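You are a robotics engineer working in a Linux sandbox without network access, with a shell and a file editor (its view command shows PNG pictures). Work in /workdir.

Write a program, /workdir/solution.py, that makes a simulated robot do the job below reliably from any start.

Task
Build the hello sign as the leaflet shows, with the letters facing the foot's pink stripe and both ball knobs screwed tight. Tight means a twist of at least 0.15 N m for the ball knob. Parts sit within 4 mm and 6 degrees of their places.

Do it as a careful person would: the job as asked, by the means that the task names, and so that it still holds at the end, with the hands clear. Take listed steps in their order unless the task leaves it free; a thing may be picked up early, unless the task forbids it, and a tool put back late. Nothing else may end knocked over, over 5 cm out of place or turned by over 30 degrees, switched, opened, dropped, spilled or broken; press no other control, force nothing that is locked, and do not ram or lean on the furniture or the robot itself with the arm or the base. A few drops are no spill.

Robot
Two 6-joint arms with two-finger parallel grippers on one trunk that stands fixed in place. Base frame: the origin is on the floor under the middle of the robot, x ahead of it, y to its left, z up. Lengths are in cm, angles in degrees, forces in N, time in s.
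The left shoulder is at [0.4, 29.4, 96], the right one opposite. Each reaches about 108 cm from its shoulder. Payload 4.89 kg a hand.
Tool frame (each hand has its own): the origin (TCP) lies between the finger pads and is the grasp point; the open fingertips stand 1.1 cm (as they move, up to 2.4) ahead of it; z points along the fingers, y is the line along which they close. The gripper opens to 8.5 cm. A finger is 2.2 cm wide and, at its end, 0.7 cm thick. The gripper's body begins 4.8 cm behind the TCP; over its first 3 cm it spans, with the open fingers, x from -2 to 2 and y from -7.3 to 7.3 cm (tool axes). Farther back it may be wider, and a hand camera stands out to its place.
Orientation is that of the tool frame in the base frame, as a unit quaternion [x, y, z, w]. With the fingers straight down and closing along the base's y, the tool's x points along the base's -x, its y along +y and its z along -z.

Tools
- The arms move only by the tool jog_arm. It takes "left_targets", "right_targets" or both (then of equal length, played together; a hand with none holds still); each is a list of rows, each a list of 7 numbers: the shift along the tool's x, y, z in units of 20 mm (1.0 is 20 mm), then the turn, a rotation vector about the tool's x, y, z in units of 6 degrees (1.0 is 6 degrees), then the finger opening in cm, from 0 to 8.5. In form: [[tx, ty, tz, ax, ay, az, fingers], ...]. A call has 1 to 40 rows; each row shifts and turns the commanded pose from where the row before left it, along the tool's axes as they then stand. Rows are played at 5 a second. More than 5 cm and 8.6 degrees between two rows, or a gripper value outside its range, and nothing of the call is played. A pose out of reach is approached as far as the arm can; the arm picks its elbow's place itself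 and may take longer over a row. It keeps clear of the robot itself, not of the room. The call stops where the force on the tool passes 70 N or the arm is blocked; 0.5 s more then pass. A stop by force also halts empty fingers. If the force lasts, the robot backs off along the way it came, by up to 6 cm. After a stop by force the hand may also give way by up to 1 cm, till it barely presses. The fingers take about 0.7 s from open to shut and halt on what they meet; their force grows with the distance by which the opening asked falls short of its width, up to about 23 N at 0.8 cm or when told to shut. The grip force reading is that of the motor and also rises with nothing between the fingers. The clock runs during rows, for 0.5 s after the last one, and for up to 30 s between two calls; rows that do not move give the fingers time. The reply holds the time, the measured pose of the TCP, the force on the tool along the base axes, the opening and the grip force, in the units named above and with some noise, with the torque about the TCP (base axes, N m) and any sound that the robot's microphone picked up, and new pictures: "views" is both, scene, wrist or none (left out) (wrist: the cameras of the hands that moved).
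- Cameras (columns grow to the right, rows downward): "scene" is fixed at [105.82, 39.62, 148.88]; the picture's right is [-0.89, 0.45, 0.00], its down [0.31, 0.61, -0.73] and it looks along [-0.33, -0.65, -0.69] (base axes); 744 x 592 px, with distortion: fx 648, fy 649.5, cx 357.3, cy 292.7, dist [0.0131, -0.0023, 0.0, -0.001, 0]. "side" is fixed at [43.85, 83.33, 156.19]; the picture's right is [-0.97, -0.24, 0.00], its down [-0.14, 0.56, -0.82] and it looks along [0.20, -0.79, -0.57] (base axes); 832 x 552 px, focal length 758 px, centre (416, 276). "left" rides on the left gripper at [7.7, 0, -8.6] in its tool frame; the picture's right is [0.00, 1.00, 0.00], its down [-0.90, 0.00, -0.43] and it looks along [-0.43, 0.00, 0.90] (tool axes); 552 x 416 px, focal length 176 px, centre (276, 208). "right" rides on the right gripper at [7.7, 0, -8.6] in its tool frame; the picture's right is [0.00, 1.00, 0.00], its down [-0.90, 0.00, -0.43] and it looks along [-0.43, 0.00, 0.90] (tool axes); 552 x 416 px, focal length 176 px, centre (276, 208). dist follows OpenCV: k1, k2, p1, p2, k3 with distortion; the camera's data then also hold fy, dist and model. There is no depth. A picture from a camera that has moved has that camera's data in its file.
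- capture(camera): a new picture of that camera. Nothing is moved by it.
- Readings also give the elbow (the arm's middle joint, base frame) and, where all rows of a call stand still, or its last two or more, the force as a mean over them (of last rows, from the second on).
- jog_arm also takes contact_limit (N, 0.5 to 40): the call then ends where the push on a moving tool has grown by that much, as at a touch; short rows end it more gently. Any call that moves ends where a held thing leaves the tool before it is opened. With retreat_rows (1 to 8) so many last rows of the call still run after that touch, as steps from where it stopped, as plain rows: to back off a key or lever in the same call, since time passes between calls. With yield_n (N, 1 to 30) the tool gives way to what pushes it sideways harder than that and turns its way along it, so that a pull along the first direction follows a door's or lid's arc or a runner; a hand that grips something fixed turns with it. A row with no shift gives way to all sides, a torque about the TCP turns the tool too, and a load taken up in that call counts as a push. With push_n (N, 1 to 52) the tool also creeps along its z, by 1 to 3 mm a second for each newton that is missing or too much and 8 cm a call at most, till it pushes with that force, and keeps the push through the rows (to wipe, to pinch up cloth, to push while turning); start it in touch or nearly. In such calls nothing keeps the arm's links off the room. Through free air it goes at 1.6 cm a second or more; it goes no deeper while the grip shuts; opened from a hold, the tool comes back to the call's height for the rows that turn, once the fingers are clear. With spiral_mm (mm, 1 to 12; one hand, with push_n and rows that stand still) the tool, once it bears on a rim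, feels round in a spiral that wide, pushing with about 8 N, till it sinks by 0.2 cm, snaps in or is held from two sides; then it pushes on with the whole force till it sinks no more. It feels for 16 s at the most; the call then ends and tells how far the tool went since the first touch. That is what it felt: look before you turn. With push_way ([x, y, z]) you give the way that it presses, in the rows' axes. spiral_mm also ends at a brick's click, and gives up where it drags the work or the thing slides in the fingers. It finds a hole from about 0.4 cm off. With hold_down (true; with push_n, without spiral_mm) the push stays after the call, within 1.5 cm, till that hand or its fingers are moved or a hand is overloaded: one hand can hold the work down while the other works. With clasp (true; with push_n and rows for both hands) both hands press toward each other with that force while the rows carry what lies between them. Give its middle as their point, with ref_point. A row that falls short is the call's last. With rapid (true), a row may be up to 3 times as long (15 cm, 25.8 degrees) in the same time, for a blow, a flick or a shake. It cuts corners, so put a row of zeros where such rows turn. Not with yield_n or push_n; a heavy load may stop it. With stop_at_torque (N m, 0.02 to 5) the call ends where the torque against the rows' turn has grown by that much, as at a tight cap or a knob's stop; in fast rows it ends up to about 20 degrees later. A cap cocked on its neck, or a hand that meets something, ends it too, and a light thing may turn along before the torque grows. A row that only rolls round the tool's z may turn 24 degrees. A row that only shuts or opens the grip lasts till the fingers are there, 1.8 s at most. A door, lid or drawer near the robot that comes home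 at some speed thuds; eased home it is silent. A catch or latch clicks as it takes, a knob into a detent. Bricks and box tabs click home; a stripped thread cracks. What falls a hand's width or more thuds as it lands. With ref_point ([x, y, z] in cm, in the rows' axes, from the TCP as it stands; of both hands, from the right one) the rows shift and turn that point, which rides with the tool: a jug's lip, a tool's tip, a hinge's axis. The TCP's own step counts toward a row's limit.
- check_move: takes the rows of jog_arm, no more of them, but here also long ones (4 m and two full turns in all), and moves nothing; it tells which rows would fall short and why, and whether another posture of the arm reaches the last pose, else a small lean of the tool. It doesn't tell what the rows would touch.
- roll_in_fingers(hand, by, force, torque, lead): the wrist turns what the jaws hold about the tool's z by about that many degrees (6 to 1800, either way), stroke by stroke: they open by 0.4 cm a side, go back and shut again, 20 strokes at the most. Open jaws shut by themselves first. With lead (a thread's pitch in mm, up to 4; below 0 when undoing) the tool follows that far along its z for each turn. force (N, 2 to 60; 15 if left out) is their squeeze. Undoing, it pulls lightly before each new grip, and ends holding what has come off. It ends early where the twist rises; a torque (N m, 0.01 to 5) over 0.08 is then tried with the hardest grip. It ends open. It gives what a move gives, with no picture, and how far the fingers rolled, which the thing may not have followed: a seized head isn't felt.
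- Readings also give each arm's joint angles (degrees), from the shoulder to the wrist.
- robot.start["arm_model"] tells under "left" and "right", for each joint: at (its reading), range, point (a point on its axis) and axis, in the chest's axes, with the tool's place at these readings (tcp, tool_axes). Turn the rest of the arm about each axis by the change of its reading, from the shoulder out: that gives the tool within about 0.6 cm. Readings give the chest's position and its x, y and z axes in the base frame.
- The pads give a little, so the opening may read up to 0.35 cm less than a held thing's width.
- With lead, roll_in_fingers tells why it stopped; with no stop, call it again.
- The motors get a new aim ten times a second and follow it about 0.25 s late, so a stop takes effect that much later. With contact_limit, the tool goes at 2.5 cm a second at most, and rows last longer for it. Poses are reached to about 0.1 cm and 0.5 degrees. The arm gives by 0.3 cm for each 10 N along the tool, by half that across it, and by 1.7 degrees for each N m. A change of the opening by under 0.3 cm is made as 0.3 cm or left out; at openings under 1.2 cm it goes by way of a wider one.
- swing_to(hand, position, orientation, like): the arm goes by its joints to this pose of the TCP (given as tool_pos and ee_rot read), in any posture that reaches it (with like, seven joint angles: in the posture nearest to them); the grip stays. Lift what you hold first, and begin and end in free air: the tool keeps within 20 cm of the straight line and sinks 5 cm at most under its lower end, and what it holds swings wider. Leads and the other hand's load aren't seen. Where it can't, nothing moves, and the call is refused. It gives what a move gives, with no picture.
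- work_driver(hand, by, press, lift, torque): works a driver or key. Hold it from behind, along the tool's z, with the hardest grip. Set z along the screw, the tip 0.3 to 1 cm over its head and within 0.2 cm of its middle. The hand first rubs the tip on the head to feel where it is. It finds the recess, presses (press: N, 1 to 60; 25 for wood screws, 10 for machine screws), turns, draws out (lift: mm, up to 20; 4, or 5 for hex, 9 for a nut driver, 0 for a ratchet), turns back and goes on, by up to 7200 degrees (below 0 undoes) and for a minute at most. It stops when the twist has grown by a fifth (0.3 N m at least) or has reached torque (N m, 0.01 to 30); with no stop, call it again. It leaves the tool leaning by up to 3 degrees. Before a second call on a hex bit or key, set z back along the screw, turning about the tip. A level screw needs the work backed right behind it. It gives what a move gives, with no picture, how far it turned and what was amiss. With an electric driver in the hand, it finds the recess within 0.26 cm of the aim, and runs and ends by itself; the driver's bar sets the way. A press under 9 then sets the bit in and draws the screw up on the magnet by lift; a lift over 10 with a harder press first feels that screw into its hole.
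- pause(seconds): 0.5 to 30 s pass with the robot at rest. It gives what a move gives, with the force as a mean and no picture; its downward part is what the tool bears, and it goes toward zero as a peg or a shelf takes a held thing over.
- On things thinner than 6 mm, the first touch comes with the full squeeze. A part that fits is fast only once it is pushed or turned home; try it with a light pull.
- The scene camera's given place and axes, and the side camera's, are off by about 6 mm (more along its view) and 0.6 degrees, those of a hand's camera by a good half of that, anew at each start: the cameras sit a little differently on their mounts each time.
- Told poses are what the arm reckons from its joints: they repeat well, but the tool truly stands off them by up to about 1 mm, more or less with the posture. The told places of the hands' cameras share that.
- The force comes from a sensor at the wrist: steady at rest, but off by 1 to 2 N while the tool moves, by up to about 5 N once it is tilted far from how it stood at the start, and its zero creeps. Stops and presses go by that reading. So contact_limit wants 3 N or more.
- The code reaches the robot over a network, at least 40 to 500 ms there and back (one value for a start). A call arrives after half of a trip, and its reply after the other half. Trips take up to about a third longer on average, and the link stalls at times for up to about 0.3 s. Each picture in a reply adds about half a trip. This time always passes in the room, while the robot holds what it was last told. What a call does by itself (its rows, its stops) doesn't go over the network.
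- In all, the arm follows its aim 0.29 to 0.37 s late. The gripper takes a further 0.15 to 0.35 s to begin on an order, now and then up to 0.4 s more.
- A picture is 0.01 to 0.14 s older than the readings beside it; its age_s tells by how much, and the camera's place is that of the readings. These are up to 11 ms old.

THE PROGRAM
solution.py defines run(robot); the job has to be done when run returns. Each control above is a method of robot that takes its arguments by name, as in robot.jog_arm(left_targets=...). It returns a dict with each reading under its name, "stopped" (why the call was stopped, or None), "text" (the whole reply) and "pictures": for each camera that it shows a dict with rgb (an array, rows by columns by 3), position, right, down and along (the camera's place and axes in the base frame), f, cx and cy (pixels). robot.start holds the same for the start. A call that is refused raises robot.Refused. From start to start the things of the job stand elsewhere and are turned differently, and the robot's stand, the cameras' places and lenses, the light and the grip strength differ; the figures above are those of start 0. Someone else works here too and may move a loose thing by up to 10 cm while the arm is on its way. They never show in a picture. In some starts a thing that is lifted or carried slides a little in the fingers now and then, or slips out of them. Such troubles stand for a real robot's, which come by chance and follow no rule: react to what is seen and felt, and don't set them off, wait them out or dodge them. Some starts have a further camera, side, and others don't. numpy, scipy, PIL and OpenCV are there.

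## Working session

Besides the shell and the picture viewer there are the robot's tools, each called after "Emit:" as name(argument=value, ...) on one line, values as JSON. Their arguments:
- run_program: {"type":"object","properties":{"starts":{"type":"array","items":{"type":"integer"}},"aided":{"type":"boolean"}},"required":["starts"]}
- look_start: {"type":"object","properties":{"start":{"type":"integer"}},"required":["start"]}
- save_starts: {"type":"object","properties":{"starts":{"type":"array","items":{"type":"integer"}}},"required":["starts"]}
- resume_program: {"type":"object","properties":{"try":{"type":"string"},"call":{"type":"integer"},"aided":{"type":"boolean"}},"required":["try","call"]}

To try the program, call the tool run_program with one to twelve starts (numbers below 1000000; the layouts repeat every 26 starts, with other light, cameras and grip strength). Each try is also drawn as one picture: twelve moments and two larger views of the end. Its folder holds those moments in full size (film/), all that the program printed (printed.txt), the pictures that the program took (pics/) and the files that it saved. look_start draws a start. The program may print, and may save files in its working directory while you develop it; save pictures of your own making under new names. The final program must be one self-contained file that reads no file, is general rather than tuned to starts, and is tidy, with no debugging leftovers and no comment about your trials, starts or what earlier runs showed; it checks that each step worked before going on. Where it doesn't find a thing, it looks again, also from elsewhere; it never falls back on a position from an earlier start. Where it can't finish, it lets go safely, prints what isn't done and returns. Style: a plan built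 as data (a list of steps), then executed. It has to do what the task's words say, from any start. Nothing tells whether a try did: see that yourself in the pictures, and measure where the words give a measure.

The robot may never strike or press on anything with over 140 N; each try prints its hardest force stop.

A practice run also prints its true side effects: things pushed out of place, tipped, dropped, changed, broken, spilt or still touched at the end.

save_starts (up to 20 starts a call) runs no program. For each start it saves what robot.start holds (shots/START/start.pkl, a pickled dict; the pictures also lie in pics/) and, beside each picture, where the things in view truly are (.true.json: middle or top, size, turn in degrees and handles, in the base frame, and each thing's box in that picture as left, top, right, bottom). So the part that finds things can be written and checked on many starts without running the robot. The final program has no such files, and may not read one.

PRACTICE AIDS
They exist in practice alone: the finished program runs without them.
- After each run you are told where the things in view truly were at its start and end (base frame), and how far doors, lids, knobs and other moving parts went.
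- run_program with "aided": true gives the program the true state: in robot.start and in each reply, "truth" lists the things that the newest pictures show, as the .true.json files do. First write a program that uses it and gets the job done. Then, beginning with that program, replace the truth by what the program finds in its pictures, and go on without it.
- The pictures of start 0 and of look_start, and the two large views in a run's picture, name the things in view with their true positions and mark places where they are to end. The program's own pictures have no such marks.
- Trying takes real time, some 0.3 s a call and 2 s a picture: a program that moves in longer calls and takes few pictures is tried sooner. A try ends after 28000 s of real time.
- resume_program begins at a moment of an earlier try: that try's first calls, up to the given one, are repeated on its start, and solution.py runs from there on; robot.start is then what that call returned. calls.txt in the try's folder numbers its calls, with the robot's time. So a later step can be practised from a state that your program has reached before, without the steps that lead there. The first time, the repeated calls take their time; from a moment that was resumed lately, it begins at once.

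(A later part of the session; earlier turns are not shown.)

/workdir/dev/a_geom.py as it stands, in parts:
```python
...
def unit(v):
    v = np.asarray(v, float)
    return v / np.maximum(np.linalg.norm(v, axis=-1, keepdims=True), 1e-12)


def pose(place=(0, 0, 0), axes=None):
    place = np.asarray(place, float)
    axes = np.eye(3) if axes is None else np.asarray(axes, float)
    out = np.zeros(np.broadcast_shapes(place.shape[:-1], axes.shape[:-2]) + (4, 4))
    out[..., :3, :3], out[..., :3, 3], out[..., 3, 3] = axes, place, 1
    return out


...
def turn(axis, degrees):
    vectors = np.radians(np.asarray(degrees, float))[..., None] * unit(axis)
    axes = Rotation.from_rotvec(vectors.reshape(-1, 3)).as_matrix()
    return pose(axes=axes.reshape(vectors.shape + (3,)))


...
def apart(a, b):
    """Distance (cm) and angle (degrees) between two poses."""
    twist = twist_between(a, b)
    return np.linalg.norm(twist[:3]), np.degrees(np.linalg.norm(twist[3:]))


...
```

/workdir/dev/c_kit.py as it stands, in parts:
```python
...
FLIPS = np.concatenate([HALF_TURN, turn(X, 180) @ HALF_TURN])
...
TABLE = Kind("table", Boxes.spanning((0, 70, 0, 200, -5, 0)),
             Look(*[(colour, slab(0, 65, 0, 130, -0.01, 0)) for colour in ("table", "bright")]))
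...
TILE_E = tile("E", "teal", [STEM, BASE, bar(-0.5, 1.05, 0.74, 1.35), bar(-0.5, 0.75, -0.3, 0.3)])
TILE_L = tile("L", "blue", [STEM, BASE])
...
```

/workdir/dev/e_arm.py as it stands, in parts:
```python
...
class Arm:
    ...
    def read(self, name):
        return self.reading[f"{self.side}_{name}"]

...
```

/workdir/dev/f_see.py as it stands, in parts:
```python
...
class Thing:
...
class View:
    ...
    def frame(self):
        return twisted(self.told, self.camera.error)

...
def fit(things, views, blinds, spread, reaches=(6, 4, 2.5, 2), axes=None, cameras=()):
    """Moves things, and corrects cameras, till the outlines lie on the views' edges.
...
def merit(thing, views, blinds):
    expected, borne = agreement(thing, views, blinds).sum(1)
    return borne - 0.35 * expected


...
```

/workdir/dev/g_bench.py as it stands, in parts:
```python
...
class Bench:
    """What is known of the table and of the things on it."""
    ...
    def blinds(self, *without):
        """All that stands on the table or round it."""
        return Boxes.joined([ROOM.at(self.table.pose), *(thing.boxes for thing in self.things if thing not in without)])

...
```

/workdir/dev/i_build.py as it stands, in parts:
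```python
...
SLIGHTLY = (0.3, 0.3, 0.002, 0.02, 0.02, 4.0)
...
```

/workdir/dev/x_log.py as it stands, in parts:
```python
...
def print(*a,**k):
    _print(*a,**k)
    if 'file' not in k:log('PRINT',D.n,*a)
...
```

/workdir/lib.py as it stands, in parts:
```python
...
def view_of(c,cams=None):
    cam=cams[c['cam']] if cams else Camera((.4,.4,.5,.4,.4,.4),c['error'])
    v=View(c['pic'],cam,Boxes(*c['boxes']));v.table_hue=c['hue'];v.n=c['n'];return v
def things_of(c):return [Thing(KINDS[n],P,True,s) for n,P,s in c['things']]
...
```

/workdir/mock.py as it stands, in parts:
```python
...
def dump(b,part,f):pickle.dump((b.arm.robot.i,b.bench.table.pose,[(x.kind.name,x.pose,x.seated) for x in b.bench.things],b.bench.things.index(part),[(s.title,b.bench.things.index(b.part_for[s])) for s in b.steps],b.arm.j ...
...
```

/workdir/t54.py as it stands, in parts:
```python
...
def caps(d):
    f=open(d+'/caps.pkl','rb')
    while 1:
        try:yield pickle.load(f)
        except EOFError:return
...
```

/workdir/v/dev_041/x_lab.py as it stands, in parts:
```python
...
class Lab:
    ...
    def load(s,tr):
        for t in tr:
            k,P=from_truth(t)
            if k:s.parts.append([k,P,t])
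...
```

```bash
cd /workdir && cat dev/c_kit.py dev/x_log.py; ls runs/042_start17 runs/042_start17/pics | head -80
```

```text
# ---------------------------------------------------------------- the kit

HUES = {  # how a colour differs from the table's: direction and its spread, least and most strength
    "table": (0, 999, -1, 0.14), "white": (-135, 45, 0.13, 0.75), "pale": (80, 45, 0.1, 0.55), "brown": (35, 30, 0.22, 1.15),
    "gold": (76, 19, 0.36, 9), "orange": (25, 19, 0.62, 9), "pink": (-37, 20, 0.38, 1.8), "red": (-10, 16, 0.75, 9),
    "teal": (-172, 19, 0.65, 9), "blue": (-130, 20, 0.5, 9), "purple": (-78, 21, 0.45, 9), "green": (160, 40, 0.2, 1.3)}
SHADES = {  # how a patch differs from what is round it: weights of its red, green, blue and weakest channel
    "bright": (0.67, 0.67, 0.67, 0), "dark": (-0.67, -0.67, -0.67, 0), "whiter": (0, 0, 0, 1.3),
    "yellower": (0, 1.3, -1.3, 0), "redder": (2, -2, 0, 0)}
COLOURS = [*HUES, *SHADES]


def slab(*span):
    return Boxes.spanning(span).corners()


def rings(place, *levels):
    """Points on circles round an upright line, each given by its height and radius."""
    return np.vstack([place + Z * z + 1.01 * radius * turn(Z, np.arange(0, 360, 22.5))[:, :3, 0] for z, radius in levels])


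class Look:
    """What a thing looks like: convex patches, each of one colour. The first one's is the thing's own."""

    def __init__(self, *patches):
        self.colour = COLOURS.index(patches[0][0])
        self.colours = np.array([COLOURS.index(colour) for colour, _ in patches])
        self.middles = np.array([points.mean(0) for _, points in patches])
        hulls = [ConvexHull(points) for _, points in patches]
        planes = [np.unique(hull.equations.round(5), axis=0) for hull in hulls]
        self.planes, self.firsts = np.vstack(planes), np.cumsum([0, *map(len, planes)])[:-1]
        samples = []
        for number, hull in enumerate(hulls):
            for face, corner in zip(*np.nonzero(hull.neighbors > np.arange(hull.nsimplex)[:, None])):
                normals = hull.equations[[face, hull.neighbors[face, corner]], :3]
                a, b = hull.points[np.delete(hull.simplices[face], corner)]
                count = int(min(np.linalg.norm(b - a) / 0.3, 40)) + 1
                if normals[0] @ normals[1] < 0.9999 and np.linalg.norm(b - a) > 0.06:
                    samples += [(a + (b - a) * (n + 0.5) / count, (b - a) / count, normals, number) for n in range(count)]
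        self.points, self.steps, self.normals, self.patches = map(np.array, zip(*samples))

    def outline(self, eye):
        """The samples that lie on the patches' outlines as seen from a place, and that the thing itself leaves free."""
        front = np.einsum("nki,ni->nk", self.normals, eye - self.points) > 0
        rim = np.flatnonzero(front[:, 0] != front[:, 1])
        slope = (self.points[rim] - eye) @ self.planes[:, :3].T
        share = -(self.planes @ (*eye, 1) + 0.004) / np.where(slope == 0, 1e-9, slope)
        enter = np.maximum.reduceat(np.where(slope < 0, share, -np.inf), self.firsts, 1)
        leave = np.minimum.reduceat(np.where(slope < 0, np.inf, share), self.firsts, 1)
        alike = self.colours[self.patches[rim], None] == self.colours
        return rim[~((enter < leave) & (leave > 0) & (alike | (enter < 1))).any(1)]


@dataclass
class Grasps:
    """Ways to hold a part: the tool's pose in the part's frame, the width held, and how little it is liked."""
    tools: np.ndarray
    widths: np.ndarray
    costs: np.ndarray

    @staticmethod
    def joined(groups):
        return Grasps(*(np.concatenate(column) for column in zip(*map(astuple, groups))))


def pinches(points, across, width, inward, angles, beyond, cost=0.0):
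    """Grasps that close along `across`, come along `inward` turned by each angle, and pass each point by `beyond`."""
    tools, costs = [], []
    for point, angle, side in itertools.product(points, angles, (1, -1)):
        way = turn(across, angle)[:3, :3] @ inward
        depth, aside = beyond(angle) if callable(beyond) else (beyond, 0)
        tools.append(aimed(point + way * (depth - fingertip(width)) + aside * np.cross(across, way), way, side * across))
        costs.append(cost(angle) if callable(cost) else cost)
    return Grasps(np.array(tools), np.full(len(tools), width), np.array(costs, float))


def down_to(floor):
    """How far slanted pads pass a point, and stand aside of it, to cover it best with a corner `floor` beyond it."""
    def beyond(angle):
        sine, cosine = abs(np.sin(np.radians(angle))), np.cos(np.radians(angle))
        edge = min(1.1, floor / (2 * sine + 1e-9))
        return (floor - edge * sine) / cosine, np.sign(angle) * (1.1 - edge)
    return beyond


def by_slant(per_degree, straight=0.0):
    return lambda angle: straight + per_degree * abs(angle)


@dataclass(eq=False)
class Kind:
    """A sort of thing.

    `alike` are the turns that leave it the same, `twins` those that leave its outline the same; `rests` are the ways
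    to set it down on the table, and `lies` the ways in which it may be found there. `telltale` is the place that tells
    the twins apart, and `face` the side from which that is seen best.
    """
    name: str
    boxes: Boxes
    look: Look
    grasps: Grasps = None
    alike: np.ndarray = field(default_factory=lambda: np.eye(4)[None])
    twins: np.ndarray = field(default_factory=lambda: np.eye(4)[None])
    rests: tuple = ()
    lies: tuple = (np.eye(4),)
    telltale: tuple = None
    face: tuple = (0, 0, 0)

    def __post_init__(self):
        self.middle = self.boxes.frames[0, :3, 3]
        self.box_colours = [self.look.colour, self.look.colours[-1] if "tulip" in self.name else self.look.colour]
        self.telltale = self.middle if self.telltale is None else self.telltale
        if self.grasps is not None and np.abs(self.boxes.corners()).max() > 3:    # long enough to meet the hand
            hands = [hand_shape(width + 0.2).at(tool) for tool, width in zip(self.grasps.tools, self.grasps.widths)]
            room = clearance(np.array([hand.frames for hand in hands]), np.array([hand.halves for hand in hands]),
                             self.boxes, 1)
            self.grasps = Grasps(*(column[room > 0.05] for column in astuple(self.grasps)))


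SLANTS = (-60, -45, -30, -15, 0, 15, 30, 45, 60)
ANY_TURN = turn(Z, np.arange(0, 360, 15))
HALF_TURN = turn(Z, [0, 180])
FLIPS = np.concatenate([HALF_TURN, turn(X, 180) @ HALF_TURN])
TABLE_TOP = 74.0

TABLE = Kind("table", Boxes.spanning((0, 70, 0, 200, -5, 0)),
             Look(*[(colour, slab(0, 65, 0, 130, -0.01, 0)) for colour in ("table", "bright")]))

BOARD = turn(Y, 30)
LEAFLET = Kind("leaflet", Boxes.spanning((-0.2, 6, -21.2, 21.2, 0, 30.2)).at(BOARD),
               Look(("white", carry(BOARD, slab(0, 0.05, -21, 21, 0, 29.7)))))

FOOT = Kind(
    "foot", Boxes.spanning((-10, 10, -4, 4, 0, 4)),
    Look(("white", slab(-10, 10, -4, 4, 0, 4)), ("bright", slab(-10, 10, -4, 4, 3.99, 4.01)),
         ("redder", slab(-6, 6, -4.02, -4, 1.65, 2.35)),
         *[("dark", slab(x - 1.03, x + 1.03, -1.23, 1.23, 4.01, 4.02)) for x in (-4, 4)],
         *[("dark", rings((x, y, 0), (4.01, 0.34), (4.02, 0.34))) for x, y in ((-8, 2.1), (-8, -2.1), (8, 0))]),
    Grasps.joined([pinches([(x, 0, 2.6)], Y, 8.0, -Z, SLANTS[1:-1], 0.8, abs(x)) for x in (-1.5, 0, 1.5)]),
    twins=HALF_TURN)

BLOCK_HOLES = (-2.75, 2.75)
BLOCK = Kind(
    "tulip block", Boxes.spanning((-10.8, 10.8, -2.5, 2.5, 0, 3.2)),
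    Look(("pale", slab(-10.8, 10.8, -2.5, 2.5, 0, 3.2)), ("bright", slab(-10.8, 10.8, -2.5, 2.5, 3.19, 3.21)),
         *[("dark", rings((x, 0, 0), (3.21, 0.34), (3.22, 0.34))) for x in BLOCK_HOLES]),
    alike=HALF_TURN)

HOLDER = Kind(
    "tile holder", Boxes.spanning((-11, 11, -4.4, 4.4, 0, 1.0), *[
        (x - 1.0, x + 1.0, y - 0.6, y + 0.6, 1.0, 2.3) for x in np.arange(-2, 3) * 4.6 for y in (-3.8, 3.8)]),
    Look(("pale", slab(-11, 11, -4.4, 4.4, 0, 1.0)), ("bright", slab(-11, 11, -4.4, 4.4, 0.99, 1.01))),
    alike=HALF_TURN)

LYING_POST = shift(z=[1, 1.2, 1, 1.2]) @ turn(Y, 90) @ turn(Z, [0, 90, 180, 270]) @ shift(z=-12)
POST = Kind(
    "post", Boxes.spanning((-1, 1, -1.2, 1.2, 0, 22.5), (-0.6, -0.1, -0.25, 0.25, 22.5, 24.7)),
    Look(("brown", slab(-1, 0.25, -1.2, 1.2, 0, 22.5)),
         *[("brown", slab(0.2, 1, 0.4 * side, 1.2 * side, 0, 22.5)) for side in (-1, 1)],
         ("yellower", rings((-0.35, 0, 0), (22.5, 0.26), (24.6, 0.26)))),
    Grasps.joined(
        [pinches([(0, 0, z)], X, 2.0, side * Y, SLANTS, down_to(0.95), abs(z - 14) / 12)
         for z in (6, 10, 14, 17, 20) for side in (1, -1)]
        + [pinches([(0, 0, z)], Y, 2.4, side * X, SLANTS, down_to(0.75), abs(z - 14) / 12)
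           for z in (6, 10, 14, 19) for side in (1, -1)]
        + [pinches([(0, 0, 21.3)], Y, 2.4, -Z, (-30, -15, 0, 15, 30), 0.5)]),
    twins=shift(z=11.25) @ FLIPS @ shift(z=-11.25),
    rests=(*LYING_POST, np.eye(4)),
    lies=(shift(z=1.2) @ turn(X, 90) @ shift(z=-11.25), shift(z=1) @ turn(Y, 90) @ shift(z=-11.25)),
    telltale=(-0.35, 0, 23), face=(0, 0, 0.4))

TILE_RESTS = (shift(z=1.9), shift(z=0.6) @ turn(X, -90), shift(z=0.75) @ turn(X, 90))
TILE_GRASPS = Grasps.joined(
    [pinches([(0, -0.1, 0.6)], Y, 1.4, -Z, SLANTS, lambda angle: (1 - 0.015 * abs(angle), 0), by_slant(0.03)),
     pinches([(0, -0.1, -0.6)], Y, 1.4, Z, SLANTS, lambda angle: (1 - 0.015 * abs(angle), 0), 1.0),
     pinches([(1.0, -0.1, 0)], Y, 1.4, -X, (-45, -30, 0, 30, 45), 0.7, 1.0),
     pinches([(-1.0, -0.1, 0)], Y, 1.4, X, (-45, -30, 0, 30, 45), 0.7, 1.0),
     pinches([(2.3, -0.1, 1.0)], Y, 1.4, -Z, (38, 48), 0.8, 2.5),
     pinches([(-2.3, -0.1, 1.0)], Y, 1.4, -Z, (-38, -48), 0.8, 2.5),
     pinches([(0, 0, 0)], X, 7.4, Y, SLANTS, down_to(0.45), 1.5),
     pinches([(0, 0, 0)], X, 7.4, -Y, SLANTS, down_to(0.45), 1.5),
     pinches([(0, 0, 0)], X, 7.4, -Z, (-15, 0, 15), 0.3, 1.5),
     pinches([(0, 0, 0)], Z, 3.8, Y, SLANTS, down_to(0.45), 1.0),
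     pinches([(0, 0, 0)], Z, 3.8, -Y, SLANTS, down_to(0.45), 1.0)])


def tile(letter, colour, strokes, symmetric=False):
    """A letter tile; each stroke of its letter is given by its corners (x, z)."""
    return Kind(
        f"letter {letter}", Boxes.spanning((-2.9, 2.9, -0.8, 0.6, -1.9, 1.9), (-3.7, 3.7, -0.33, 0.33, -1.9, 1.9)),
        Look((colour, slab(-2.9, 2.9, -0.6, 0.6, -1.9, 1.9)), (colour, slab(-3.7, 3.7, -0.33, 0.33, -1.9, 1.9)),
             *[("whiter", np.array([(x, y, z) for x, z in stroke for y in (-0.8, -0.6)])) for stroke in strokes]),
        TILE_GRASPS, twins=HALF_TURN if symmetric else FLIPS, rests=TILE_RESTS,
        lies=TILE_RESTS[:2], face=(0, -1, 0))


def bar(x0, x1, z0, z1):
    return list(itertools.product((x0, x1), (z0, z1)))


STEM, BASE = bar(-1.08, -0.46, -1.35, 1.35), bar(-0.5, 1.05, -1.35, -0.74)
TILE_H = tile("H", "pink", [STEM, bar(0.46, 1.08, -1.35, 1.35), bar(-0.5, 0.5, -0.3, 0.3)], symmetric=True)
TILE_E = tile("E", "teal", [STEM, BASE, bar(-0.5, 1.05, 0.74, 1.35), bar(-0.5, 0.75, -0.3, 0.3)])
TILE_L = tile("L", "blue", [STEM, BASE])
TILE_O = tile("O", "orange", [[turn(Z, angle + end)[:2, 0] * size for end in (-24, 24)
                               for size in ((0.66, 0.8), (1.3, 1.44))] for angle in range(0, 360, 45)], symmetric=True)

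RAIL = Kind(
    "rail", Boxes.spanning((-6, 6, -1.3, 1.3, -0.6, 0.6)),
    Look(("brown", slab(-6, 6, -1.3, 1.3, -0.6, 0.6)), ("dark", slab(-0.62, 0.62, -0.5, 0.5, 0.6, 0.61)),
         *[("dark", rings((x, 0, 0), (0.6, 0.35), (0.61, 0.35))) for x in (-4.35, 4.35)]),
    Grasps.joined([pinches([(x, 0, 0)], Y, 2.6, -Z, SLANTS[1:-1], down_to(0.4), by_slant(0.02, abs(x) / 3))
                   for x in (-4.5, -2.5, 0, 2.5, 4.5)]),
    alike=HALF_TURN, rests=(shift(z=0.6),), lies=(shift(z=0.6), shift(z=1.3) @ turn(X, 90)))

KNOB_RESTS = (shift(z=1.35) @ turn(Y, -75), shift(z=1.9))
KNOB_UP = KNOB_RESTS[0][2, :3]
KNOB = Kind(
    "knob", Boxes.spanning((-1, 1, -1, 1, -1, 1), (-0.7, 0.7, -0.7, 0.7, -1.9, 0)),
    Look(("gold", rings(0, *[(1.35 * np.sin(a), 1.35 * np.cos(a)) for a in np.radians(np.arange(-60, 81, 20))])),
         ("gold", rings(0, (-1.9, 0.9), (-0.9, 0.9)))),
    Grasps.joined([pinches([(0, 0, 0)], Y, 2.7, -Z, np.arange(0, 76, 12.5), 0.6)]
                  + [pinches([(0, 0, 0)], unit(Y + skew * Z), 2.7, unit(skew * Y - Z), (50, 75), 0.6, 0.8)
                     for skew in (-0.2, 0.2)]
                  + [pinches([-0.3 * np.sign(across[2]) * across], across, 3.3, -KNOB_UP, (-57, -47, -35, 0, 35, 47, 57), 0.5, 30)
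                     for across in turn(KNOB_UP, [30, 54, 78, 102, 126, 150])[:, :3, 1]]),
    alike=ANY_TURN, twins=turn(KNOB_UP, np.arange(0, 360, 30)), rests=KNOB_RESTS, lies=KNOB_RESTS)

LOBE = np.vstack([carry(shift(0.8, 0, 3.5) @ turn(X, 90), rings(0, (-0.6, 1), (0.6, 1))), slab(0, 0.2, -0.6, 0.6, 1.3, 2)])
FLAT_HEART = shift(z=0.7) @ turn(X, 90) @ shift(z=-3)
HEART = Kind(
    "heart", Boxes.spanning((-1.8, 1.8, -0.6, 0.6, 1.1, 4.5), (-0.6, 0.6, -0.5, 0.5, 0, 1.1)),
    Look(("red", LOBE), ("red", LOBE * (-1, 1, 1)), ("red", slab(-1.1, 1.1, -0.8, 0.8, 1.1, 1.3))),
    Grasps.joined([pinches([(0, 0, 3.2)], Y, 1.2, -Z, np.arange(-60, 61, 7.5), 0.7, by_slant(0.02)),
                   pinches([(0, 0, 3.4)], X, 3.6, -Z, np.arange(-60, 61, 7.5), 0.7, 1.0),
                   pinches([(0, 0, 3.5)], X, 3.6, Y, SLANTS, down_to(0.5), 2.0),
                   pinches([(0, 0, 2.25)], Z, 4.5, Y, SLANTS, down_to(0.5), 2.0)]),
    alike=HALF_TURN, rests=(FLAT_HEART, np.eye(4)), lies=(shift(z=2.1), FLAT_HEART))


def tulip(name, colour, length):
    head = length - 1.2
    lying = shift(z=1.2) @ turn(Y, 90 - np.degrees(0.9 / head)) @ shift(z=-head)
    return Kind(
        f"{name} tulip", Boxes.spanning((-1.2, 1.2, -1.2, 1.2, head - 1.2, length), (-0.3, 0.3, -0.3, 0.3, 0, head)),
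        Look((colour, rings(Z * length, (-3.1, 0.35), (-2.35, 0.95), (-1.3, 1.05), (0, 0.85))),
             ("green", rings(0, (0, 0.3), (length - 3.1, 0.3)))),
        Grasps.joined([pinches([(0, 0, head - 3.9)], Y, 0.6, -Z, (45, 60, 75), 0.8),
                       pinches([(0, 0, head)], Y, 2.4, -Z, SLANTS[4:], 0.8, 1.5),
                       pinches([(0, 0, head)], Y, 2.4, -X, SLANTS, down_to(0.85), 2.0),
                       pinches([(0, 0, head - 3.9)], Y, 0.6, -X, SLANTS, down_to(0.6), 2.5)]),
        alike=ANY_TURN, rests=(lying,), lies=(shift(z=0.6), lying))


TULIPS = RED_TULIP, PURPLE_TULIP, YELLOW_TULIP = (
    tulip("red", "red", 15.4), tulip("purple", "purple", 12.9), tulip("yellow", "gold", 10.4))
TILES = (TILE_H, TILE_E, TILE_L, TILE_O)
PARTS = (POST, *TILES, RAIL, KNOB, HEART, *TULIPS)


# ---------------------------------------------------------------- dev only
import pickle, time, traceback, types
np.set_printoptions(precision=2,suppress=True,linewidth=200)
NAMES={'foot':'sign foot','post':'grooved post','rail':'top rail','knob':'ball knob','heart':'heart topper','tulip block':'tulip block','tile holder':'tile holder'}
D=types.SimpleNamespace(truth=[],n=0,b=None,f=open('log.txt','w'),caps=open('caps.pkl','wb'),t=0)
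def log(*a):print(*a,file=D.f,flush=True)
def who(k=3,n=5):return '<'.join(f.name for f in traceback.extract_stack()[-k:-k-n:-1] if not f.name.startswith(('<','w_')))
def terr(th):
    k=th.kind;n=NAMES.get(k.name,'letter tile' if 'letter' in k.name else 'wooden tulip' if 'tulip' in k.name else None)
    c=[t for t in D.truth if t['name']==n]
    if not c or th.pose is None:return ''
    cs=k.boxes.corners();mid=carry(th.pose,[(cs.min(0)+cs.max(0))/2 if k is not KNOB else (0,0,-.275)])[0]
    t=min(c,key=lambda t:np.linalg.norm(t['centre']-mid));tilt=np.degrees(np.arccos(np.clip(th.pose[2,2],-1,1)))
    return f"err {mid-t['centre']} yaw {(heading(th.pose[:3,0])-t['yaw']+180)%360-180:.0f} tilt {tilt:.0f}/{t['tilt']}"
class Logged:
    def __init__(s,robot):s._r=robot;s.start=robot.start;s.Refused=robot.Refused
    def __getattr__(s,name):
        def w_call(**kw):
            r=getattr(s._r,name)(**kw);D.n+=1;D.t=r.get('t',D.t)
            h='left' if 'left_targets' in kw else 'right' if 'right_targets' in kw else D.b.arm.side
            if name=='capture':
                if 'truth' in r:D.truth=list({(t['name'],tuple(t['centre'])):t for t in (D.truth if D.last=='capture' else [])+r['truth']}.values())
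                D.pic=r['pictures'][kw['camera']];log(' ',D.n,'capture',kw['camera'],who(3,4))
            else:log(' ',D.n,name,who(5),len(kw.get(h+'_targets',[])),{k:v for k,v in kw.items() if 'targets' not in k and k!='views'} or '',D.t,r.get(h+'_tool_pos'),r.get(h+'_contact_force'),r.get(h+'_finger_gap'),r.get('stopped') or '',*[l for l in r['text'].split('\n') if 'sound' in l or (name=='roll_in_fingers' and 'roll' in l)])
            D.last=name;D.text=r['text']
            return r
        return w_call
def wrap(cls,name):
    def deco(f):
        old=getattr(cls,name);setattr(cls,name,lambda *a,**k:f(old,*a,**k))
    return deco
@wrap(Builder,'__init__')
def w_init(old,b,*a):D.b=b;D.last='';old(b,*a)
@wrap(Eyes,'capture')
def w_cap(old,e,name=None):
    v=old(e,name);m=e.mover
    pickle.dump(dict(n=D.n,cam=name or e.arm.side,pic=D.pic,boxes=(v.robot_boxes.frames,v.robot_boxes.halves),error=v.camera.error,hue=v.table_hue,table=e.bench.table.pose,
        things=[(t.kind.name,t.pose,t.seated) for t in e.bench.things],truth=D.truth,tool=e.arm.tool,gap=e.arm.gap,joints=e.arm.joints,held=m.part and (e.bench.things.index(m.part),m.hold),who=who(3,4)),D.caps);D.caps.flush()
    return v
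_find=find
def find(kind,views,table,blinds,*a,**k):
    t,lead=_find(kind,views,table,blinds,*a,**k)
    log('FIND',D.n,kind.name,len(views),'lead %.0f'%lead,*(['like %.0f %.2f'%likeness(t,views,blinds),t.middle,terr(t)] if t else ['NONE']))
    return t,lead
@wrap(Eyes,'refit')
def w_refit(old,e,t,views,spread,*a,**k):
    p=t.pose;before=terr(t);r=old(e,t,views,spread,*a,**k)
    log('REFIT',D.n,who(3,2),t.kind.name,r,'like %.0f %.2f'%likeness(t,views,e.bench.blinds(t)),'moved %.2f %.1f'%apart(p,t.pose),'|',before,'->',terr(t));return r
@wrap(Eyes,'glance')
def w_glance(old,e):
    r=old(e);u=[t.kind.name for t in e.bench.things if not t.sure and t.kind is not LEAFLET]
    if u:log('DOUBT',D.n,u)
    return r
@wrap(Eyes,'survey')
def w_survey(old,e):
    old(e);log('TABLE',e.bench.table.pose[:3,3],heading(e.bench.table.pose[:3,0]),[c.error*[1,1,1,57,57,57] for c in e.cameras.values()])
@wrap(Builder,'carry')
def w_carry(old,b,part,m,src):
    g=part.kind.grasps;sl=lambda P:round(np.degrees(np.arccos(min(1,-(P@g.tools[m.grasp])[2,2]))))
    log('CARRY',D.n,part.kind.name,'last' if m.last else 'host' if m.stance.host else 'table','cost %.1f'%m.cost,'g',m.grasp,g.widths[m.grasp],'slants',sl(m.source),sl(m.target),'wider',m.wider,'to',m.target[:3,3]);old(b,part,m,src)
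@wrap(Builder,'do')
def w_do(old,b,step):
    log('STEP',D.n,step.title,'t',D.t,'cpu %.0f'%time.process_time());old(b,step)
    log('DONE',D.n,*[l for l in D.text.split('\n') if 'hardest' in l])
    pickle.dump(dict(table=b.bench.table.pose,things=[(t.kind.name,t.pose,t.sure,t.seated) for t in b.bench.things],errors={k:c.error for k,c in b.eyes.cameras.items()},idle=(b.bench.idle_arm.frames,b.bench.idle_arm.halves),
        todo=[(s.title,b.bench.things.index(b.part_for[s]) if s in b.part_for else None) for s in b.todo[1:]],side=b.arm.side),open(f'state{D.n}.pkl','wb'))
_print=print
def print(*a,**k):
    _print(*a,**k)
    if 'file' not in k:log('PRINT',D.n,*a)
def final(r):
    r.capture(camera='scene');T=D.truth;f=[t for t in T if t['name']=='sign foot']
    if not f:return
    F=D.b.foot.pose;F=pose((*f[0]['centre'][:2],74))@turn(Z,heading(F[:3,0]));out=[]
    for s in make_plan():
        if s.kind:
            m=re.match(r'err \[(.*)\] yaw (\S+) tilt \S+/(\S+)',terr(Thing(s.kind,F@s.seat)))
            if not m:out.append(s.kind.name+' ?');continue
            e=np.linalg.norm([float(x) for x in m[1].split()]);y=0 if len(s.kind.alike)>2 else (int(m[2])+90)%180-90 if s.kind in(RAIL,HEART,TILE_O,TILE_H) else int(m[2])
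            out.append('%s %.2f/%d/%s'%(s.kind.name.replace('letter ','').replace(' tulip',''),e,abs(y),m[3]))
    log('PRINT',D.n,'FINAL',', '.join(out))
import re
_run=run
def run(robot):
    pickle.dump(dict(robot.start),open('start.pkl','wb'))
    r=Logged(robot);_run(r);final(r);log('END',D.n,D.t,'cpu %.0f'%time.process_time())
runs/042_start17:
calls.txt
caps.pkl
film
film.png
log.txt
pics
printed.txt
solution.py
start.pkl
state113.pkl
state162.pkl
state201.pkl
state256.pkl
state279.pkl
state299.pkl
state322.pkl
state342.pkl
state388.pkl
state435.pkl
state480.pkl
state519.pkl
state539.pkl
state56.pkl
state563.pkl
state564.pkl
state71.pkl

runs/042_start17/pics:
000_left.json
000_left.png
000_right.json
000_right.png
000_scene.json
000_scene.png
000_side.json
000_side.png
004_right.json
004_right.png
005_scene.json
005_scene.png
009_right.json
009_right.png
013_right.json
013_right.png
017_right.json
017_right.png
021_right.json
021_right.png
022_scene.json
022_scene.png
028_right.json
028_right.png
033_right.json
033_right.png
038_right.json
038_right.png
043_right.json
043_right.png
044_scene.json
044_scene.png
047_right.json
047_right.png
051_right.json
051_right.png
054_right.json
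054_right.png
057_right.json
057_right.png
061_right.json
061_right.png
065_right.json
065_right.png
069_right.json
069_right.png
074_right.json
074_right.png
079_right.json
079_right.png
080_scene.json
```

```bash
cd /workdir && grep -n "letter L" runs/042_start17/log.txt | head -40; cat t60.py; python3 - <<'E'
import pickle
f=open('runs/042_start17/caps.pkl','rb')
c=pickle.load(f)
for t in c['truth']:
    if 'tile' in t['name']: print(t)
E
```

```text
46:FIND 34 letter L 12 lead 0 like 373 0.96 [83.83  1.75 74.5 ] err [-0.07 -0.05 -0.2 ] yaw -180 tilt 90/90
48:FIND 34 letter L 12 lead 18 like 409 0.79 [75.33 -0.37 76.91] err [-0.07 -0.07  0.01] yaw 1 tilt 1/0
57:FIND 36 letter L 13 lead 0 like 438 0.98 [83.84  1.75 74.5 ] err [-0.06 -0.05 -0.2 ] yaw 180 tilt 90/90
61:FIND 39 letter L 14 lead 0 like 502 0.98 [83.85  1.73 74.5 ] err [-0.05 -0.07 -0.2 ] yaw 180 tilt 90/90
64:FIND 41 letter L 15 lead 0 like 576 0.98 [83.86  1.76 74.5 ] err [-0.04 -0.04 -0.2 ] yaw 180 tilt 90/90
67:FIND 43 letter L 16 lead 0 like 646 0.98 [83.84  1.81 74.5 ] err [-0.06  0.01 -0.2 ] yaw 180 tilt 90/90
273:STEP 201 slide in the letter L t 489.6 cpu 122
279:REFIT 206 check_bench letter L True like 96 0.98 moved 0.11 1.0 | err [-0.06  0.01 -0.2 ] yaw 180 tilt 90/90 -> err [ 0.02 -0.06 -0.2 ] yaw -179 tilt 90/90
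280:CARRY 206 letter L table cost 22.0 g 93 7.4 slants 15 15 wider 0.0 to [ 73.54 -44.38  74.75]
295:REFIT 220 check_bench letter L True like 77 0.97 moved 0.29 1.0 | err [ 0.04  0.02 -0.05] yaw -180 tilt 90/90 -> err [-0.22 -0.11 -0.05] yaw -179 tilt 90/90
296:CARRY 220 letter L table cost 11.7 g 97 7.4 slants 45 45 wider 0.0 to [ 71.54 -10.38  75.9 ]
313:REFIT 236 check_bench letter L True like 114 0.86 moved 0.09 0.6 | err [ 0.09  0.01 -0.  ] yaw -180 tilt 0/180 -> err [ 0.  0. -0.] yaw -179 tilt 0/180
314:CARRY 236 letter L last cost 1.1 g 9 1.4 slants 0 0 wider 0.0 to [ 80.06 -20.54  90.7 ]
324:REFIT 245 sight_held letter L True like 64 0.77 moved 0.06 0.3 | err [-0.03 -0.04  0.07] yaw 180 tilt 0/180 -> err [-0.03  0.01  0.1 ] yaw 180 tilt 1/180
339:REFIT 256 confirm letter L True like 62 0.55 moved 0.10 0.2 | err [0.06 0.01 0.  ] yaw -180 tilt 0/180 -> err [ 0.12 -0.02 -0.07] yaw -180 tilt 0/180
341:STEP 256 slide in the letter L t 601.9 cpu 126
347:REFIT 261 check_bench letter L True like 95 0.84 moved 0.04 0.0 | err [-0.05 -0.07  0.01] yaw 1 tilt 1/0 -> err [-0.08 -0.08  0.01] yaw 1 tilt 1/0
348:CARRY 261 letter L last cost 1.7 g 9 1.4 slants 1 0 wider 0.0 to [ 80.05 -20.53  90.5 ]
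357:REFIT 269 sight_held letter L True like 65 0.72 moved 0.09 0.5 | err [-0.03 -0.1  -0.07] yaw 0 tilt 0/2 -> err [-0.07 -0.17 -0.1 ] yaw 0 tilt 1/2
371:REFIT 279 confirm letter L True like 61 0.98 moved 0.13 0.2 | err [-0.03  0.01  0.  ] yaw -1 tilt 0/0 -> err [ 0.01 -0.07 -0.1 ] yaw -0 tilt 0/0
exec(open('lib.py').read())
# t60.py RUN_START kindname x y z r n0 n1 : crops around a place
run,r=sys.argv[1],float(sys.argv[5]);p=np.array(list(map(float,sys.argv[2:5])));a,b=int(sys.argv[6]),int(sys.argv[7])
ims=[]
for c in caps('/workdir/runs/'+run):
    if a<=c['n']<=b:
        v=view_of(c)
        if v.project(p[None])[2][0]:ims.append(crop(v,p,r,320)[0])
sh.save('a',sh.grid(ims[:12],4))
{'name': 'letter tile', 'centre': [102.0, 0.2, 75.9], 'size': [7.4, 1.4, 3.8], 'yaw': 1.0, 'tilt': 0, 'foot_top_z': [74.0, 77.8]}
{'name': 'letter tile', 'centre': [83.9, 1.8, 74.7], 'size': [7.4, 1.4, 3.8], 'yaw': 89.0, 'tilt': 90, 'foot_top_z': [74.0, 75.4]}
{'name': 'letter tile', 'centre': [75.4, -0.3, 76.9], 'size': [7.4, 1.4, 3.8], 'yaw': -170.0, 'tilt': 0, 'foot_top_z': [75.0, 78.8]}
{'name': 'letter tile', 'centre': [59.2, -9.9, 75.9], 'size': [7.4, 1.4, 3.8], 'yaw': -70.0, 'tilt': 0, 'foot_top_z': [74.0, 77.8]}
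{'name': 'letter tile', 'centre': [68.3, 14.0, 75.9], 'size': [7.4, 1.4, 3.8], 'yaw': 118.0, 'tilt': 0, 'foot_top_z': [74.0, 77.8]}
{'name': 'tile holder', 'centre': [70.6, 0.4, 75.1], 'size': [8.8, 22.0, 2.3], 'yaw': -87.0, 'tilt': 0, 'foot_top_z': [74.0, 76.3]}
```

```bash
cd /workdir && cat lib.py && cat t61.py && ls runs | tail -40 && du -sh runs && df -h . | tail -1
```

```text
import sh,glob,sys,json,pickle,time
for f in ('a_geom','b_arm','c_kit','d_plan','e_arm','f_see','g_bench','h_eyes','i_build'): exec(compile(open(f'/workdir/dev/{f}.py').read(),f,'exec'))
np.set_printoptions(precision=2,suppress=True,linewidth=190)
def draw(view,things,blinds,f=2,box=None):
    im=sh.up(np.uint8(255*(view.rgb/255)**.7),f).copy()
    for t in things:
        o=Outline(t,view,blinds(t));m=o.matches()
        for p,w,k in zip(o.pixels,o.weights,m):
            if w>.02:cv2.circle(im,tuple(int(x) for x in ((p+.5)*f-.5)*16),8,(0,255,0) if k>.3 else (255,0,0),-1,cv2.LINE_AA,4)
    if box is not None:
        c=(view.project(box[0][None])[0][0]*f).astype(int);r=box[1]*f;im=cv2.copyMakeBorder(im,2000,2000,2000,2000,0)[2000+c[1]-r:2000+c[1]+r,2000+c[0]-r:2000+c[0]+r]
    return im
def start_views(i):
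    st=pickle.load(open(f'/workdir/shots/{i}/start.pkl','rb')) if isinstance(i,int) else i
    rb=Boxes.joined([Linkage(h,st).boxes(np.delete(st[h+'_joint angles'],2),8.5) for h in('left','right')])
    return [View(p,Camera((.4,.4,.5,.4,.4,.4) if c in('left','right') else (.6,.6,1,.6,.6,.6)),rb) for c,p in st['pictures'].items() if c!='side']
def data_views(run):
    S=sh.load(run);st=pickle.load(open(f'/workdir/runs/{run}/start.pkl','rb'));tr={}
    for s in S:
        for t in s['r']['truth']:tr[(t['name'],tuple(t['centre']))]=t
    h=S[1]['cam'];o='left' if h=='right' else 'right';L=Linkage(h,st);q=np.delete(st[o+'_joint angles'],2)
    idle=Linkage(o,st).boxes([q[0],-30,115,85,90,q[5]],8.5);cams={h:Camera((.4,.4,.5,.4,.4,.4)),'scene':Camera((.6,.6,1,.6,.6,.6))};V=[]
    for s in S:
        p=s['pic']
        if s['cam']==h:T=pose(p['position'],np.stack([p['right'],p['down'],p['along']],1))@inverse(CAMERA_IN_TOOL)
        else:T=L.tool(np.delete(st[h+'_joint angles'],2));T[2,3]=106
        V.append(View(p,cams[s['cam']],Boxes.joined([idle,L.boxes(L.solve(T)[0],8.5)])))
    return V,list(cams.values()),list(tr.values()),st
NAMES={'foot':'sign foot','post':'grooved post','rail':'top rail','knob':'ball knob','heart':'heart topper','tulip block':'tulip block','tile holder':'tile holder'}
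def true_pose(t):
    n=t['name'];P=pose(t['centre'])@turn(Z,t['yaw']);tilt=t['tilt']
    return {'sign foot':lambda:P@shift(z=-2),'tulip block':lambda:P@shift(z=-1.6),'tile holder':lambda:P@shift(z=-1.15)@turn(Z,90),
      'grooved post':lambda:P@turn(X,90 if tilt>45 else 0)@shift(z=-12.35),'letter tile':lambda:P@turn(X,-90 if tilt>45 else 0)@shift(y=.1),'top rail':lambda:P,
      'heart topper':lambda:P@shift(z=-2.25),'wooden tulip':lambda:P@shift(z=-t['size'][2]/2),'ball knob':lambda:P@turn(Y,-tilt)@shift(z=.27)}[n]()
def error(th,tr):
    k=th.kind;n=NAMES.get(k.name,'letter tile' if 'letter' in k.name else 'wooden tulip')
    c=[Thing(k,true_pose(t)) for t in tr if t['name']==n]
    if not c:return None
    b=min(c,key=lambda o:np.linalg.norm(o.middle-th.middle))
    return th.middle-b.middle,min(apart(th.pose@a,b.pose)[1] for a in k.alike)
KINDS={k.name:k for k in (*PARTS,FOOT,BLOCK,HOLDER,LEAFLET)}
def caps(run):
    run=glob.glob(f'/workdir/runs/{run:03d}_*')[0] if isinstance(run,int) else run
    f=open(run+'/caps.pkl','rb');out=[]
    while True:
        try:out.append(pickle.load(f))
        except Exception:return out
def view_of(c,cams=None):
    cam=cams[c['cam']] if cams else Camera((.4,.4,.5,.4,.4,.4),c['error'])
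    v=View(c['pic'],cam,Boxes(*c['boxes']));v.table_hue=c['hue'];v.n=c['n'];return v
def things_of(c):return [Thing(KINDS[n],P,True,s) for n,P,s in c['things']]
def crop(view,p,r_cm,size=260,gamma=.75):
    px,d,_=view.project(np.array([p],float));r=r_cm*view.focal[0]/d[0];f=size/2/r
    M=np.array([[f,0,size/2-f*px[0,0]],[0,f,size/2-f*px[0,1]]]);im=cv2.warpAffine(np.uint8(255*(view.rgb/255)**gamma),M,(size,size),flags=cv2.INTER_CUBIC)
    cv2.putText(im,str(getattr(view,'n','')),(2,12),0,.45,(0,255,0),1);return im,M
def crop_fit(view,thing,blinds,r_cm,p=None,size=260):
    im,M=crop(view,thing.middle if p is None else p,r_cm,size);o=Outline(thing,view,blinds)
    for q,w,k in zip(o.pixels@M[:,:2].T+M[:,2],o.weights,o.matches()):
        if w>.02:cv2.circle(im,tuple(int(x) for x in q),1,(0,255,0) if k>.3 else (255,0,0),-1)
    return im
def sets(which=None):
    for n,(D,T,things) in pickle.load(open('/workdir/v/sets.pkl','rb')).items():
        if which and n not in which:continue
        V=[];cams={}
        for d in D:
            v=View.__new__(View);vars(v).update(d['d']);v.rgb=v.rgb.astype(np.float32);v.robot_boxes=Boxes(*d['rb'])
            v.camera=cams.setdefault(d['scene'],camera_for('scene' if d['scene'] else 'x'));v.camera.error=d['err'];V.append(v)
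        b=Bench(Thing(TABLE,T));b.things=[Thing(KINDS[k],P) for k,P in things if k!='leaflet' or 1];b.unknown=NOTHING
        yield n,V,b
import glob,re,numpy as np
R=[]
for f in sorted(glob.glob('runs/0[34]*/log.txt')):
    if int(f[5:8])<36:continue
    for l in open(f):
        m=re.match(r'REFIT (\d+) check_bench\S* (.*) (True|False|None) like (\S+) (\S+) moved (\S+) (\S+) \|.*-> err \[([^\]]*)\]',l)
        if m:R.append((f[5:16],m[1],m[2],m[3],float(m[4]),float(m[5]),float(m[6]),float(m[7]),np.abs([float(x) for x in m[8].split()]).max()))
print(len(R))
for r in sorted([r for r in R if "036_start5" not in r[0] and r[5]<.7],key=lambda r:r[5])[:60]:print(r)
print([r for r in R if r[6]>.4 and r[5]>.7])
013_start0
014_start0
015_start0
016_start0
017_start0
018_start0
019_start0
020_start0
021_start0
022_start0
023_start0
024_start0
025_start0
026_start0
029_start0
030_start0
031_start0
032_start3
033_start0
033_start3
034_start3
035_start3
036_start18
036_start4
036_start5
037_start25
038_start10
038_start21
038_start24
038_start7
039_start24
040_start24
041_start14
041_start22
041_start8
042_start1
042_start14
042_start16
042_start17
042_start9
4.3G	runs
/dev/vda        252G  6.8G   75G   9% /
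```

```bash
cd /workdir && cat > t65.py <<'E'
exec(open('lib.py').read())
# per capture: evidence for the true turn of standing E/L tiles against the on-its-head turns
import collections
out=[]
for run in sorted(glob.glob('runs/0[34]*_start*')):
    if int(run[5:8])<36 or '036_start5' in run:continue
    try:C=caps(run)
    except Exception as e:continue
    if not C:continue
    first=next((c for c in C if len(c['things'])>=19),None)
    if first is None:continue
    for c in C:
        src=c if len(c['things'])>=19 else first
        c=dict(c,error=src['error'] if src['cam']==c['cam'] else next(d for d in C if len(d['things'])>=19 and d['cam']==c['cam'])['error'])
        T=things_of(src);b=Bench(Thing(TABLE,src['table']));b.things=T;v=view_of(c)
        if c['held']:T[c['held'][0]].pose=c['tool']@c['held'][1]
        for n,t in enumerate(T):
            if t.kind in(TILE_E,TILE_L) and abs(t.pose[2,2])>.95:
                tr=[x for x in c['truth'] if x['name']=='letter tile' and np.linalg.norm(x['centre']-t.middle)<.7]
                if not tr:continue
                P=pose(tr[0]['centre'])@turn(Z,tr[0]['yaw'])@turn(X,180 if tr[0]['tilt']>90 else 0)
                tw=[Thing(t.kind,t.pose@f) for f in FLIPS];k=int(np.argmin([apart(x.pose,P)[1] for x in tw]))
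                true=tw[k];bl=b.blinds(t);fit([true],[v],lambda _:bl,SLIGHTLY)
                m=[merit(Thing(t.kind,true.pose@f),[v],bl) for f in FLIPS]
                eye=v.frame[:3,3]-true.middle;cos=-(unit(eye)@true.pose[:3,1])
                out.append((run[5:],c['n'],n,t.kind.name[-1],c['cam'],c['who'],np.linalg.norm(eye),cos,m[0]-m[1],m[0]-m[2],m[0]-m[3],t.seated))
pickle.dump(out,open('v/t65.pkl','wb'))
E
time python3 t65.py; python3 - <<'E'
import pickle,numpy as np,collections
np.set_printoptions(precision=1,suppress=True,linewidth=200)
O=pickle.load(open('/workdir/v/t65.pkl','rb'));print(len(O))
G=collections.defaultdict(list)
for o in O:
    if o[7]>.3:G[o[3],'scene' if o[4]=='scene' else 'near' if o[6]<22 else 'mid' if o[6]<32 else 'far'].append(o)
for k,g in sorted(G.items()):
    a=np.array([o[8:11] for o in g]);print(k,len(g),*[np.percentile(a[:,i],[0,5,25,50,75]) for i in range(3)])
E
```

```text
0
real	0m2.992s
user	0m1.010s
sys	0m1.328s
```

```bash
cd /workdir && python3 - <<'E'
exec(open('lib.py').read())
C=caps('runs/042_start17');print([len(c['things']) for c in C])
E
```

```text
[0, 0, 0, 0, 0, 0, 0, 0, 0, 0, 0, 0, 18, 18, 18, 18, 18, 18, 18, 18, 18, 18, 18, 18, 18, 18, 18, 18, 18, 18, 18, 18, 18, 18, 18, 18, 18, 18, 18, 18, 18, 18, 18, 18, 18, 18, 18, 18, 18, 18, 18, 18, 18, 18, 18, 18, 18, 18, 18, 18, 18, 18, 18, 18, 18, 18, 18, 18, 18, 18, 18, 18, 18, 18, 18, 18, 18, 18, 18, 18, 18, 18, 18, 18, 18, 18, 18, 18, 18, 18, 18, 18, 18, 18, 18, 18, 18, 18, 18, 18, 18, 18, 18, 18, 18, 18, 18, 18, 18, 18, 18, 18, 18, 18, 18, 18, 18, 18, 18, 18, 18, 18, 18, 18]
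```

```bash
cd /workdir && sed -i 's/>=19/>=18/g' t65.py && time python3 t65.py; cat > t66.py <<'E'
import pickle,numpy as np,collections
np.set_printoptions(precision=1,suppress=True,linewidth=200)
O=pickle.load(open('/workdir/v/t65.pkl','rb'));print(len(O))
G=collections.defaultdict(list)
for o in O:
    if o[7]>.3:G[o[3],'scene' if o[4]=='scene' else 'near' if o[6]<22 else 'mid' if o[6]<32 else 'far'].append(o)
for k,g in sorted(G.items()):
    a=np.array([o[8:11] for o in g]);print(k,len(g),*[np.percentile(a[:,i],[0,5,25,50,75]) for i in range(3)])
print('confirm')
for o in O:
    if 'confirm' in o[5] and not o[11] and o[6]<26:print(*[round(x,1) if isinstance(x,float) else x for x in o])
E
python3 t66.py
```

```text
5158
('E', 'far') 56 [-0.6 -0.   0.   0.   5.5] [-0.6 -0.   0.   0.   5.5] [-0.7 -0.1  0.   0.   0.9]
('E', 'mid') 76 [0.  0.  0.  0.  7.8] [0.  0.  0.  0.  7.8] [-0.4  0.   0.   0.   1.6]
('E', 'near') 166 [-3.4  0.   0.   0.   9. ] [-3.4  0.   0.   0.   9. ] [-3.6  0.   0.   0.   1.1]
('E', 'scene') 195 [-0.   0.   1.3  7.2 10.7] [-0.   0.   1.3  7.2 10.7] [-1.  -0.3  0.   0.5  2.1]
('L', 'far') 192 [-1.8 -0.   0.   0.   0. ] [-1.8 -0.   0.   0.   0. ] [-3.4  0.   0.   0.   1.5]
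('L', 'mid') 165 [-6.5  0.   0.   0.   9.8] [-6.5  0.   0.   0.   9.8] [-3.3  0.   0.   0.  11.6]
('L', 'near') 348 [-5.5  0.   0.   0.  16.7] [-5.5  0.   0.   0.  16.7] [-5.5  0.   0.   0.  17.3]
('L', 'scene') 322 [-0.7  0.   3.4  7.3  9.8] [-0.7  0.   3.4  7.3  9.8] [-0.3  0.   4.6  8.5  9.7]
confirm
036_start4 190 9 E right look<look_at<confirm 22.0 0.1 0.0 0.0 0.0 False
036_start4 230 9 E right look<look_at<confirm 22.8 0.1 0.0 0.0 0.0 False
036_start4 230 10 L right look<look_at<confirm 16.0 0.8 23.7 23.7 25.4 False
036_start4 258 12 L right look<look_at<confirm 16.0 0.8 24.4 24.4 27.7 False
036_start4 281 9 E right look<look_at<confirm 15.6 0.8 38.3 38.3 14.2 False
037_start25 428 12 L right look<look_at<confirm 24.0 -0.8 0.0 0.0 0.0 False
038_start10 251 10 L right look<look_at<confirm 19.1 0.3 0.0 0.0 0.0 False
038_start10 274 10 L right look<look_at<confirm 16.7 0.7 21.8 21.8 26.6 False
038_start10 311 12 L right look<look_at<confirm 17.6 0.9 23.0 23.0 25.7 False
038_start10 348 9 E right look<look_at<confirm 16.9 0.9 37.8 37.8 14.2 False
038_start21 223 10 L left look<look_at<confirm 15.6 -0.8 16.2 13.4 0.0 False
038_start21 223 12 L left look<look_at<confirm 25.5 0.1 0.0 0.0 0.0 False
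038_start21 247 12 L left look<look_at<confirm 19.0 0.7 18.6 18.6 20.6 False
038_start21 267 9 E left look<look_at<confirm 17.7 0.8 36.5 36.5 14.0 False
038_start24 313 9 E right look<look_at<confirm 12.8 -0.1 9.7 12.8 0.8 False
038_start24 313 12 L right look<look_at<confirm 20.8 -0.0 0.0 0.0 0.0 False
038_start24 339 9 E right look<look_at<confirm 16.7 -0.4 29.7 30.5 -0.0 False
038_start24 339 10 L right look<look_at<confirm 15.7 0.9 24.2 24.2 25.5 False
038_start24 362 9 E right look<look_at<confirm 21.3 -0.3 0.0 0.0 0.0 False
038_start24 362 12 L right look<look_at<confirm 14.6 0.8 24.2 24.2 27.6 False
038_start24 384 9 E right look<look_at<confirm 15.9 0.8 39.8 39.8 19.1 False
038_start7 181 9 E right look<look_at<confirm 16.1 0.1 18.7 18.7 1.8 False
038_start7 181 10 L right look<look_at<confirm 14.3 -0.3 25.2 20.4 -0.0 False
038_start7 181 12 L right look<look_at<confirm 19.4 -0.7 12.3 11.5 0.0 False
038_start7 206 9 E right look<look_at<confirm 19.8 -0.1 5.4 5.1 0.0 False
038_start7 206 10 L right look<look_at<confirm 16.2 -0.8 16.2 13.8 0.0 False
038_start7 206 12 L right look<look_at<confirm 24.6 -0.7 0.0 0.0 -0.0 False
038_start7 230 9 E right look<look_at<confirm 20.3 0.1 13.4 14.0 0.3 False
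038_start7 230 12 L right look<look_at<confirm 16.2 -0.9 13.1 12.8 0.0 False
038_start7 251 9 E right look<look_at<confirm 16.5 -0.8 27.3 26.8 0.0 False
041_start22 157 9 E left look<look_at<confirm 19.4 -0.6 18.9 16.8 -0.0 False
041_start22 157 10 L left look<look_at<confirm 24.2 0.7 12.7 12.7 13.6 False
041_start22 181 9 E left look<look_at<confirm 17.4 -0.3 22.9 23.3 -0.3 False
041_start22 181 10 L left look<look_at<confirm 18.3 0.9 21.5 21.5 23.6 False
041_start22 202 9 E left look<look_at<confirm 20.2 -0.2 0.0 0.0 0.0 False
041_start22 202 12 L left look<look_at<confirm 16.2 0.9 24.0 24.0 27.3 False
041_start22 280 9 E left look<look_at<confirm 16.4 0.8 38.4 38.4 13.5 False
041_start8 348 10 L right look<look_at<confirm 15.5 0.8 24.2 24.2 28.2 False
041_start8 348 12 L right look<look_at<confirm 23.8 -0.7 0.0 0.0 0.0 False
041_start8 387 12 L right look<look_at<confirm 16.5 0.7 22.4 22.4 24.7 False
041_start8 460 9 E right look<look_at<confirm 15.2 0.5 18.1 18.1 10.4 False
042_start1 182 9 E right look<look_at<confirm 13.4 -0.2 0.0 0.0 0.0 False
042_start1 207 9 E right look<look_at<confirm 16.2 -0.0 24.4 22.4 -4.7 False
042_start1 207 12 L right look<look_at<confirm 15.6 0.8 23.9 23.9 27.7 False
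042_start1 274 9 E right look<look_at<confirm 22.3 -0.2 25.7 24.9 0.2 False
042_start1 274 10 L right look<look_at<confirm 16.0 0.8 23.5 23.5 24.9 False
042_start1 298 9 E right look<look_at<confirm 15.7 0.8 39.1 39.1 15.8 False
042_start14 209 9 E right look<look_at<confirm 18.2 0.6 21.8 21.8 7.7 False
042_start14 294 12 L right look<look_at<confirm 15.4 0.8 24.6 24.6 26.8 False
042_start14 315 10 L right look<look_at<confirm 16.5 0.8 23.9 23.9 24.7 False
042_start14 335 9 E right look<look_at<confirm 18.3 0.8 32.1 32.1 10.5 False
042_start16 219 10 L right look<look_at<confirm 14.3 0.1 -14.5 -16.0 -1.9 False
042_start16 219 12 L right look<look_at<confirm 23.9 -0.7 0.0 0.0 0.0 False
042_start16 242 10 L right look<look_at<confirm 15.7 0.8 24.6 24.6 26.3 False
042_start16 265 12 L right look<look_at<confirm 16.7 0.9 23.8 23.8 28.3 False
042_start16 286 9 E right look<look_at<confirm 16.1 0.8 37.0 37.0 15.3 False
042_start17 201 9 E right look<look_at<confirm 17.3 -0.5 0.0 0.0 0.0 False
042_start17 201 12 L right look<look_at<confirm 19.1 -0.5 0.0 0.0 0.0 False
042_start17 256 9 E right look<look_at<confirm 20.5 -0.3 21.4 22.2 -0.0 False
042_start17 256 10 L right look<look_at<confirm 16.6 0.8 24.1 24.1 27.6 False
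042_start17 256 12 L right look<look_at<confirm 24.0 -0.6 0.0 0.0 0.0 False
042_start17 279 9 E right look<look_at<confirm 24.3 -0.2 4.4 5.0 0.2 False
042_start17 279 12 L right look<look_at<confirm 15.1 0.8 24.2 24.2 26.8 False
042_start17 299 9 E right look<look_at<confirm 15.6 0.8 38.7 38.7 12.4 False
042_start9 176 9 E right look<look_at<confirm 17.6 0.3 7.1 7.1 7.1 False
042_start9 176 12 L right look<look_at<confirm 19.6 -0.5 2.5 2.3 0.0 False
042_start9 199 9 E right look<look_at<confirm 17.5 0.3 9.2 9.2 1.0 False
042_start9 199 12 L right look<look_at<confirm 16.6 0.9 23.5 23.5 25.9 False
042_start9 291 10 L right look<look_at<confirm 15.9 0.6 21.8 21.8 24.1 False
042_start9 311 9 E right look<look_at<confirm 17.3 0.8 22.5 22.5 9.2 False
real	0m50.963s
user	0m49.763s
sys	0m0.599s
```

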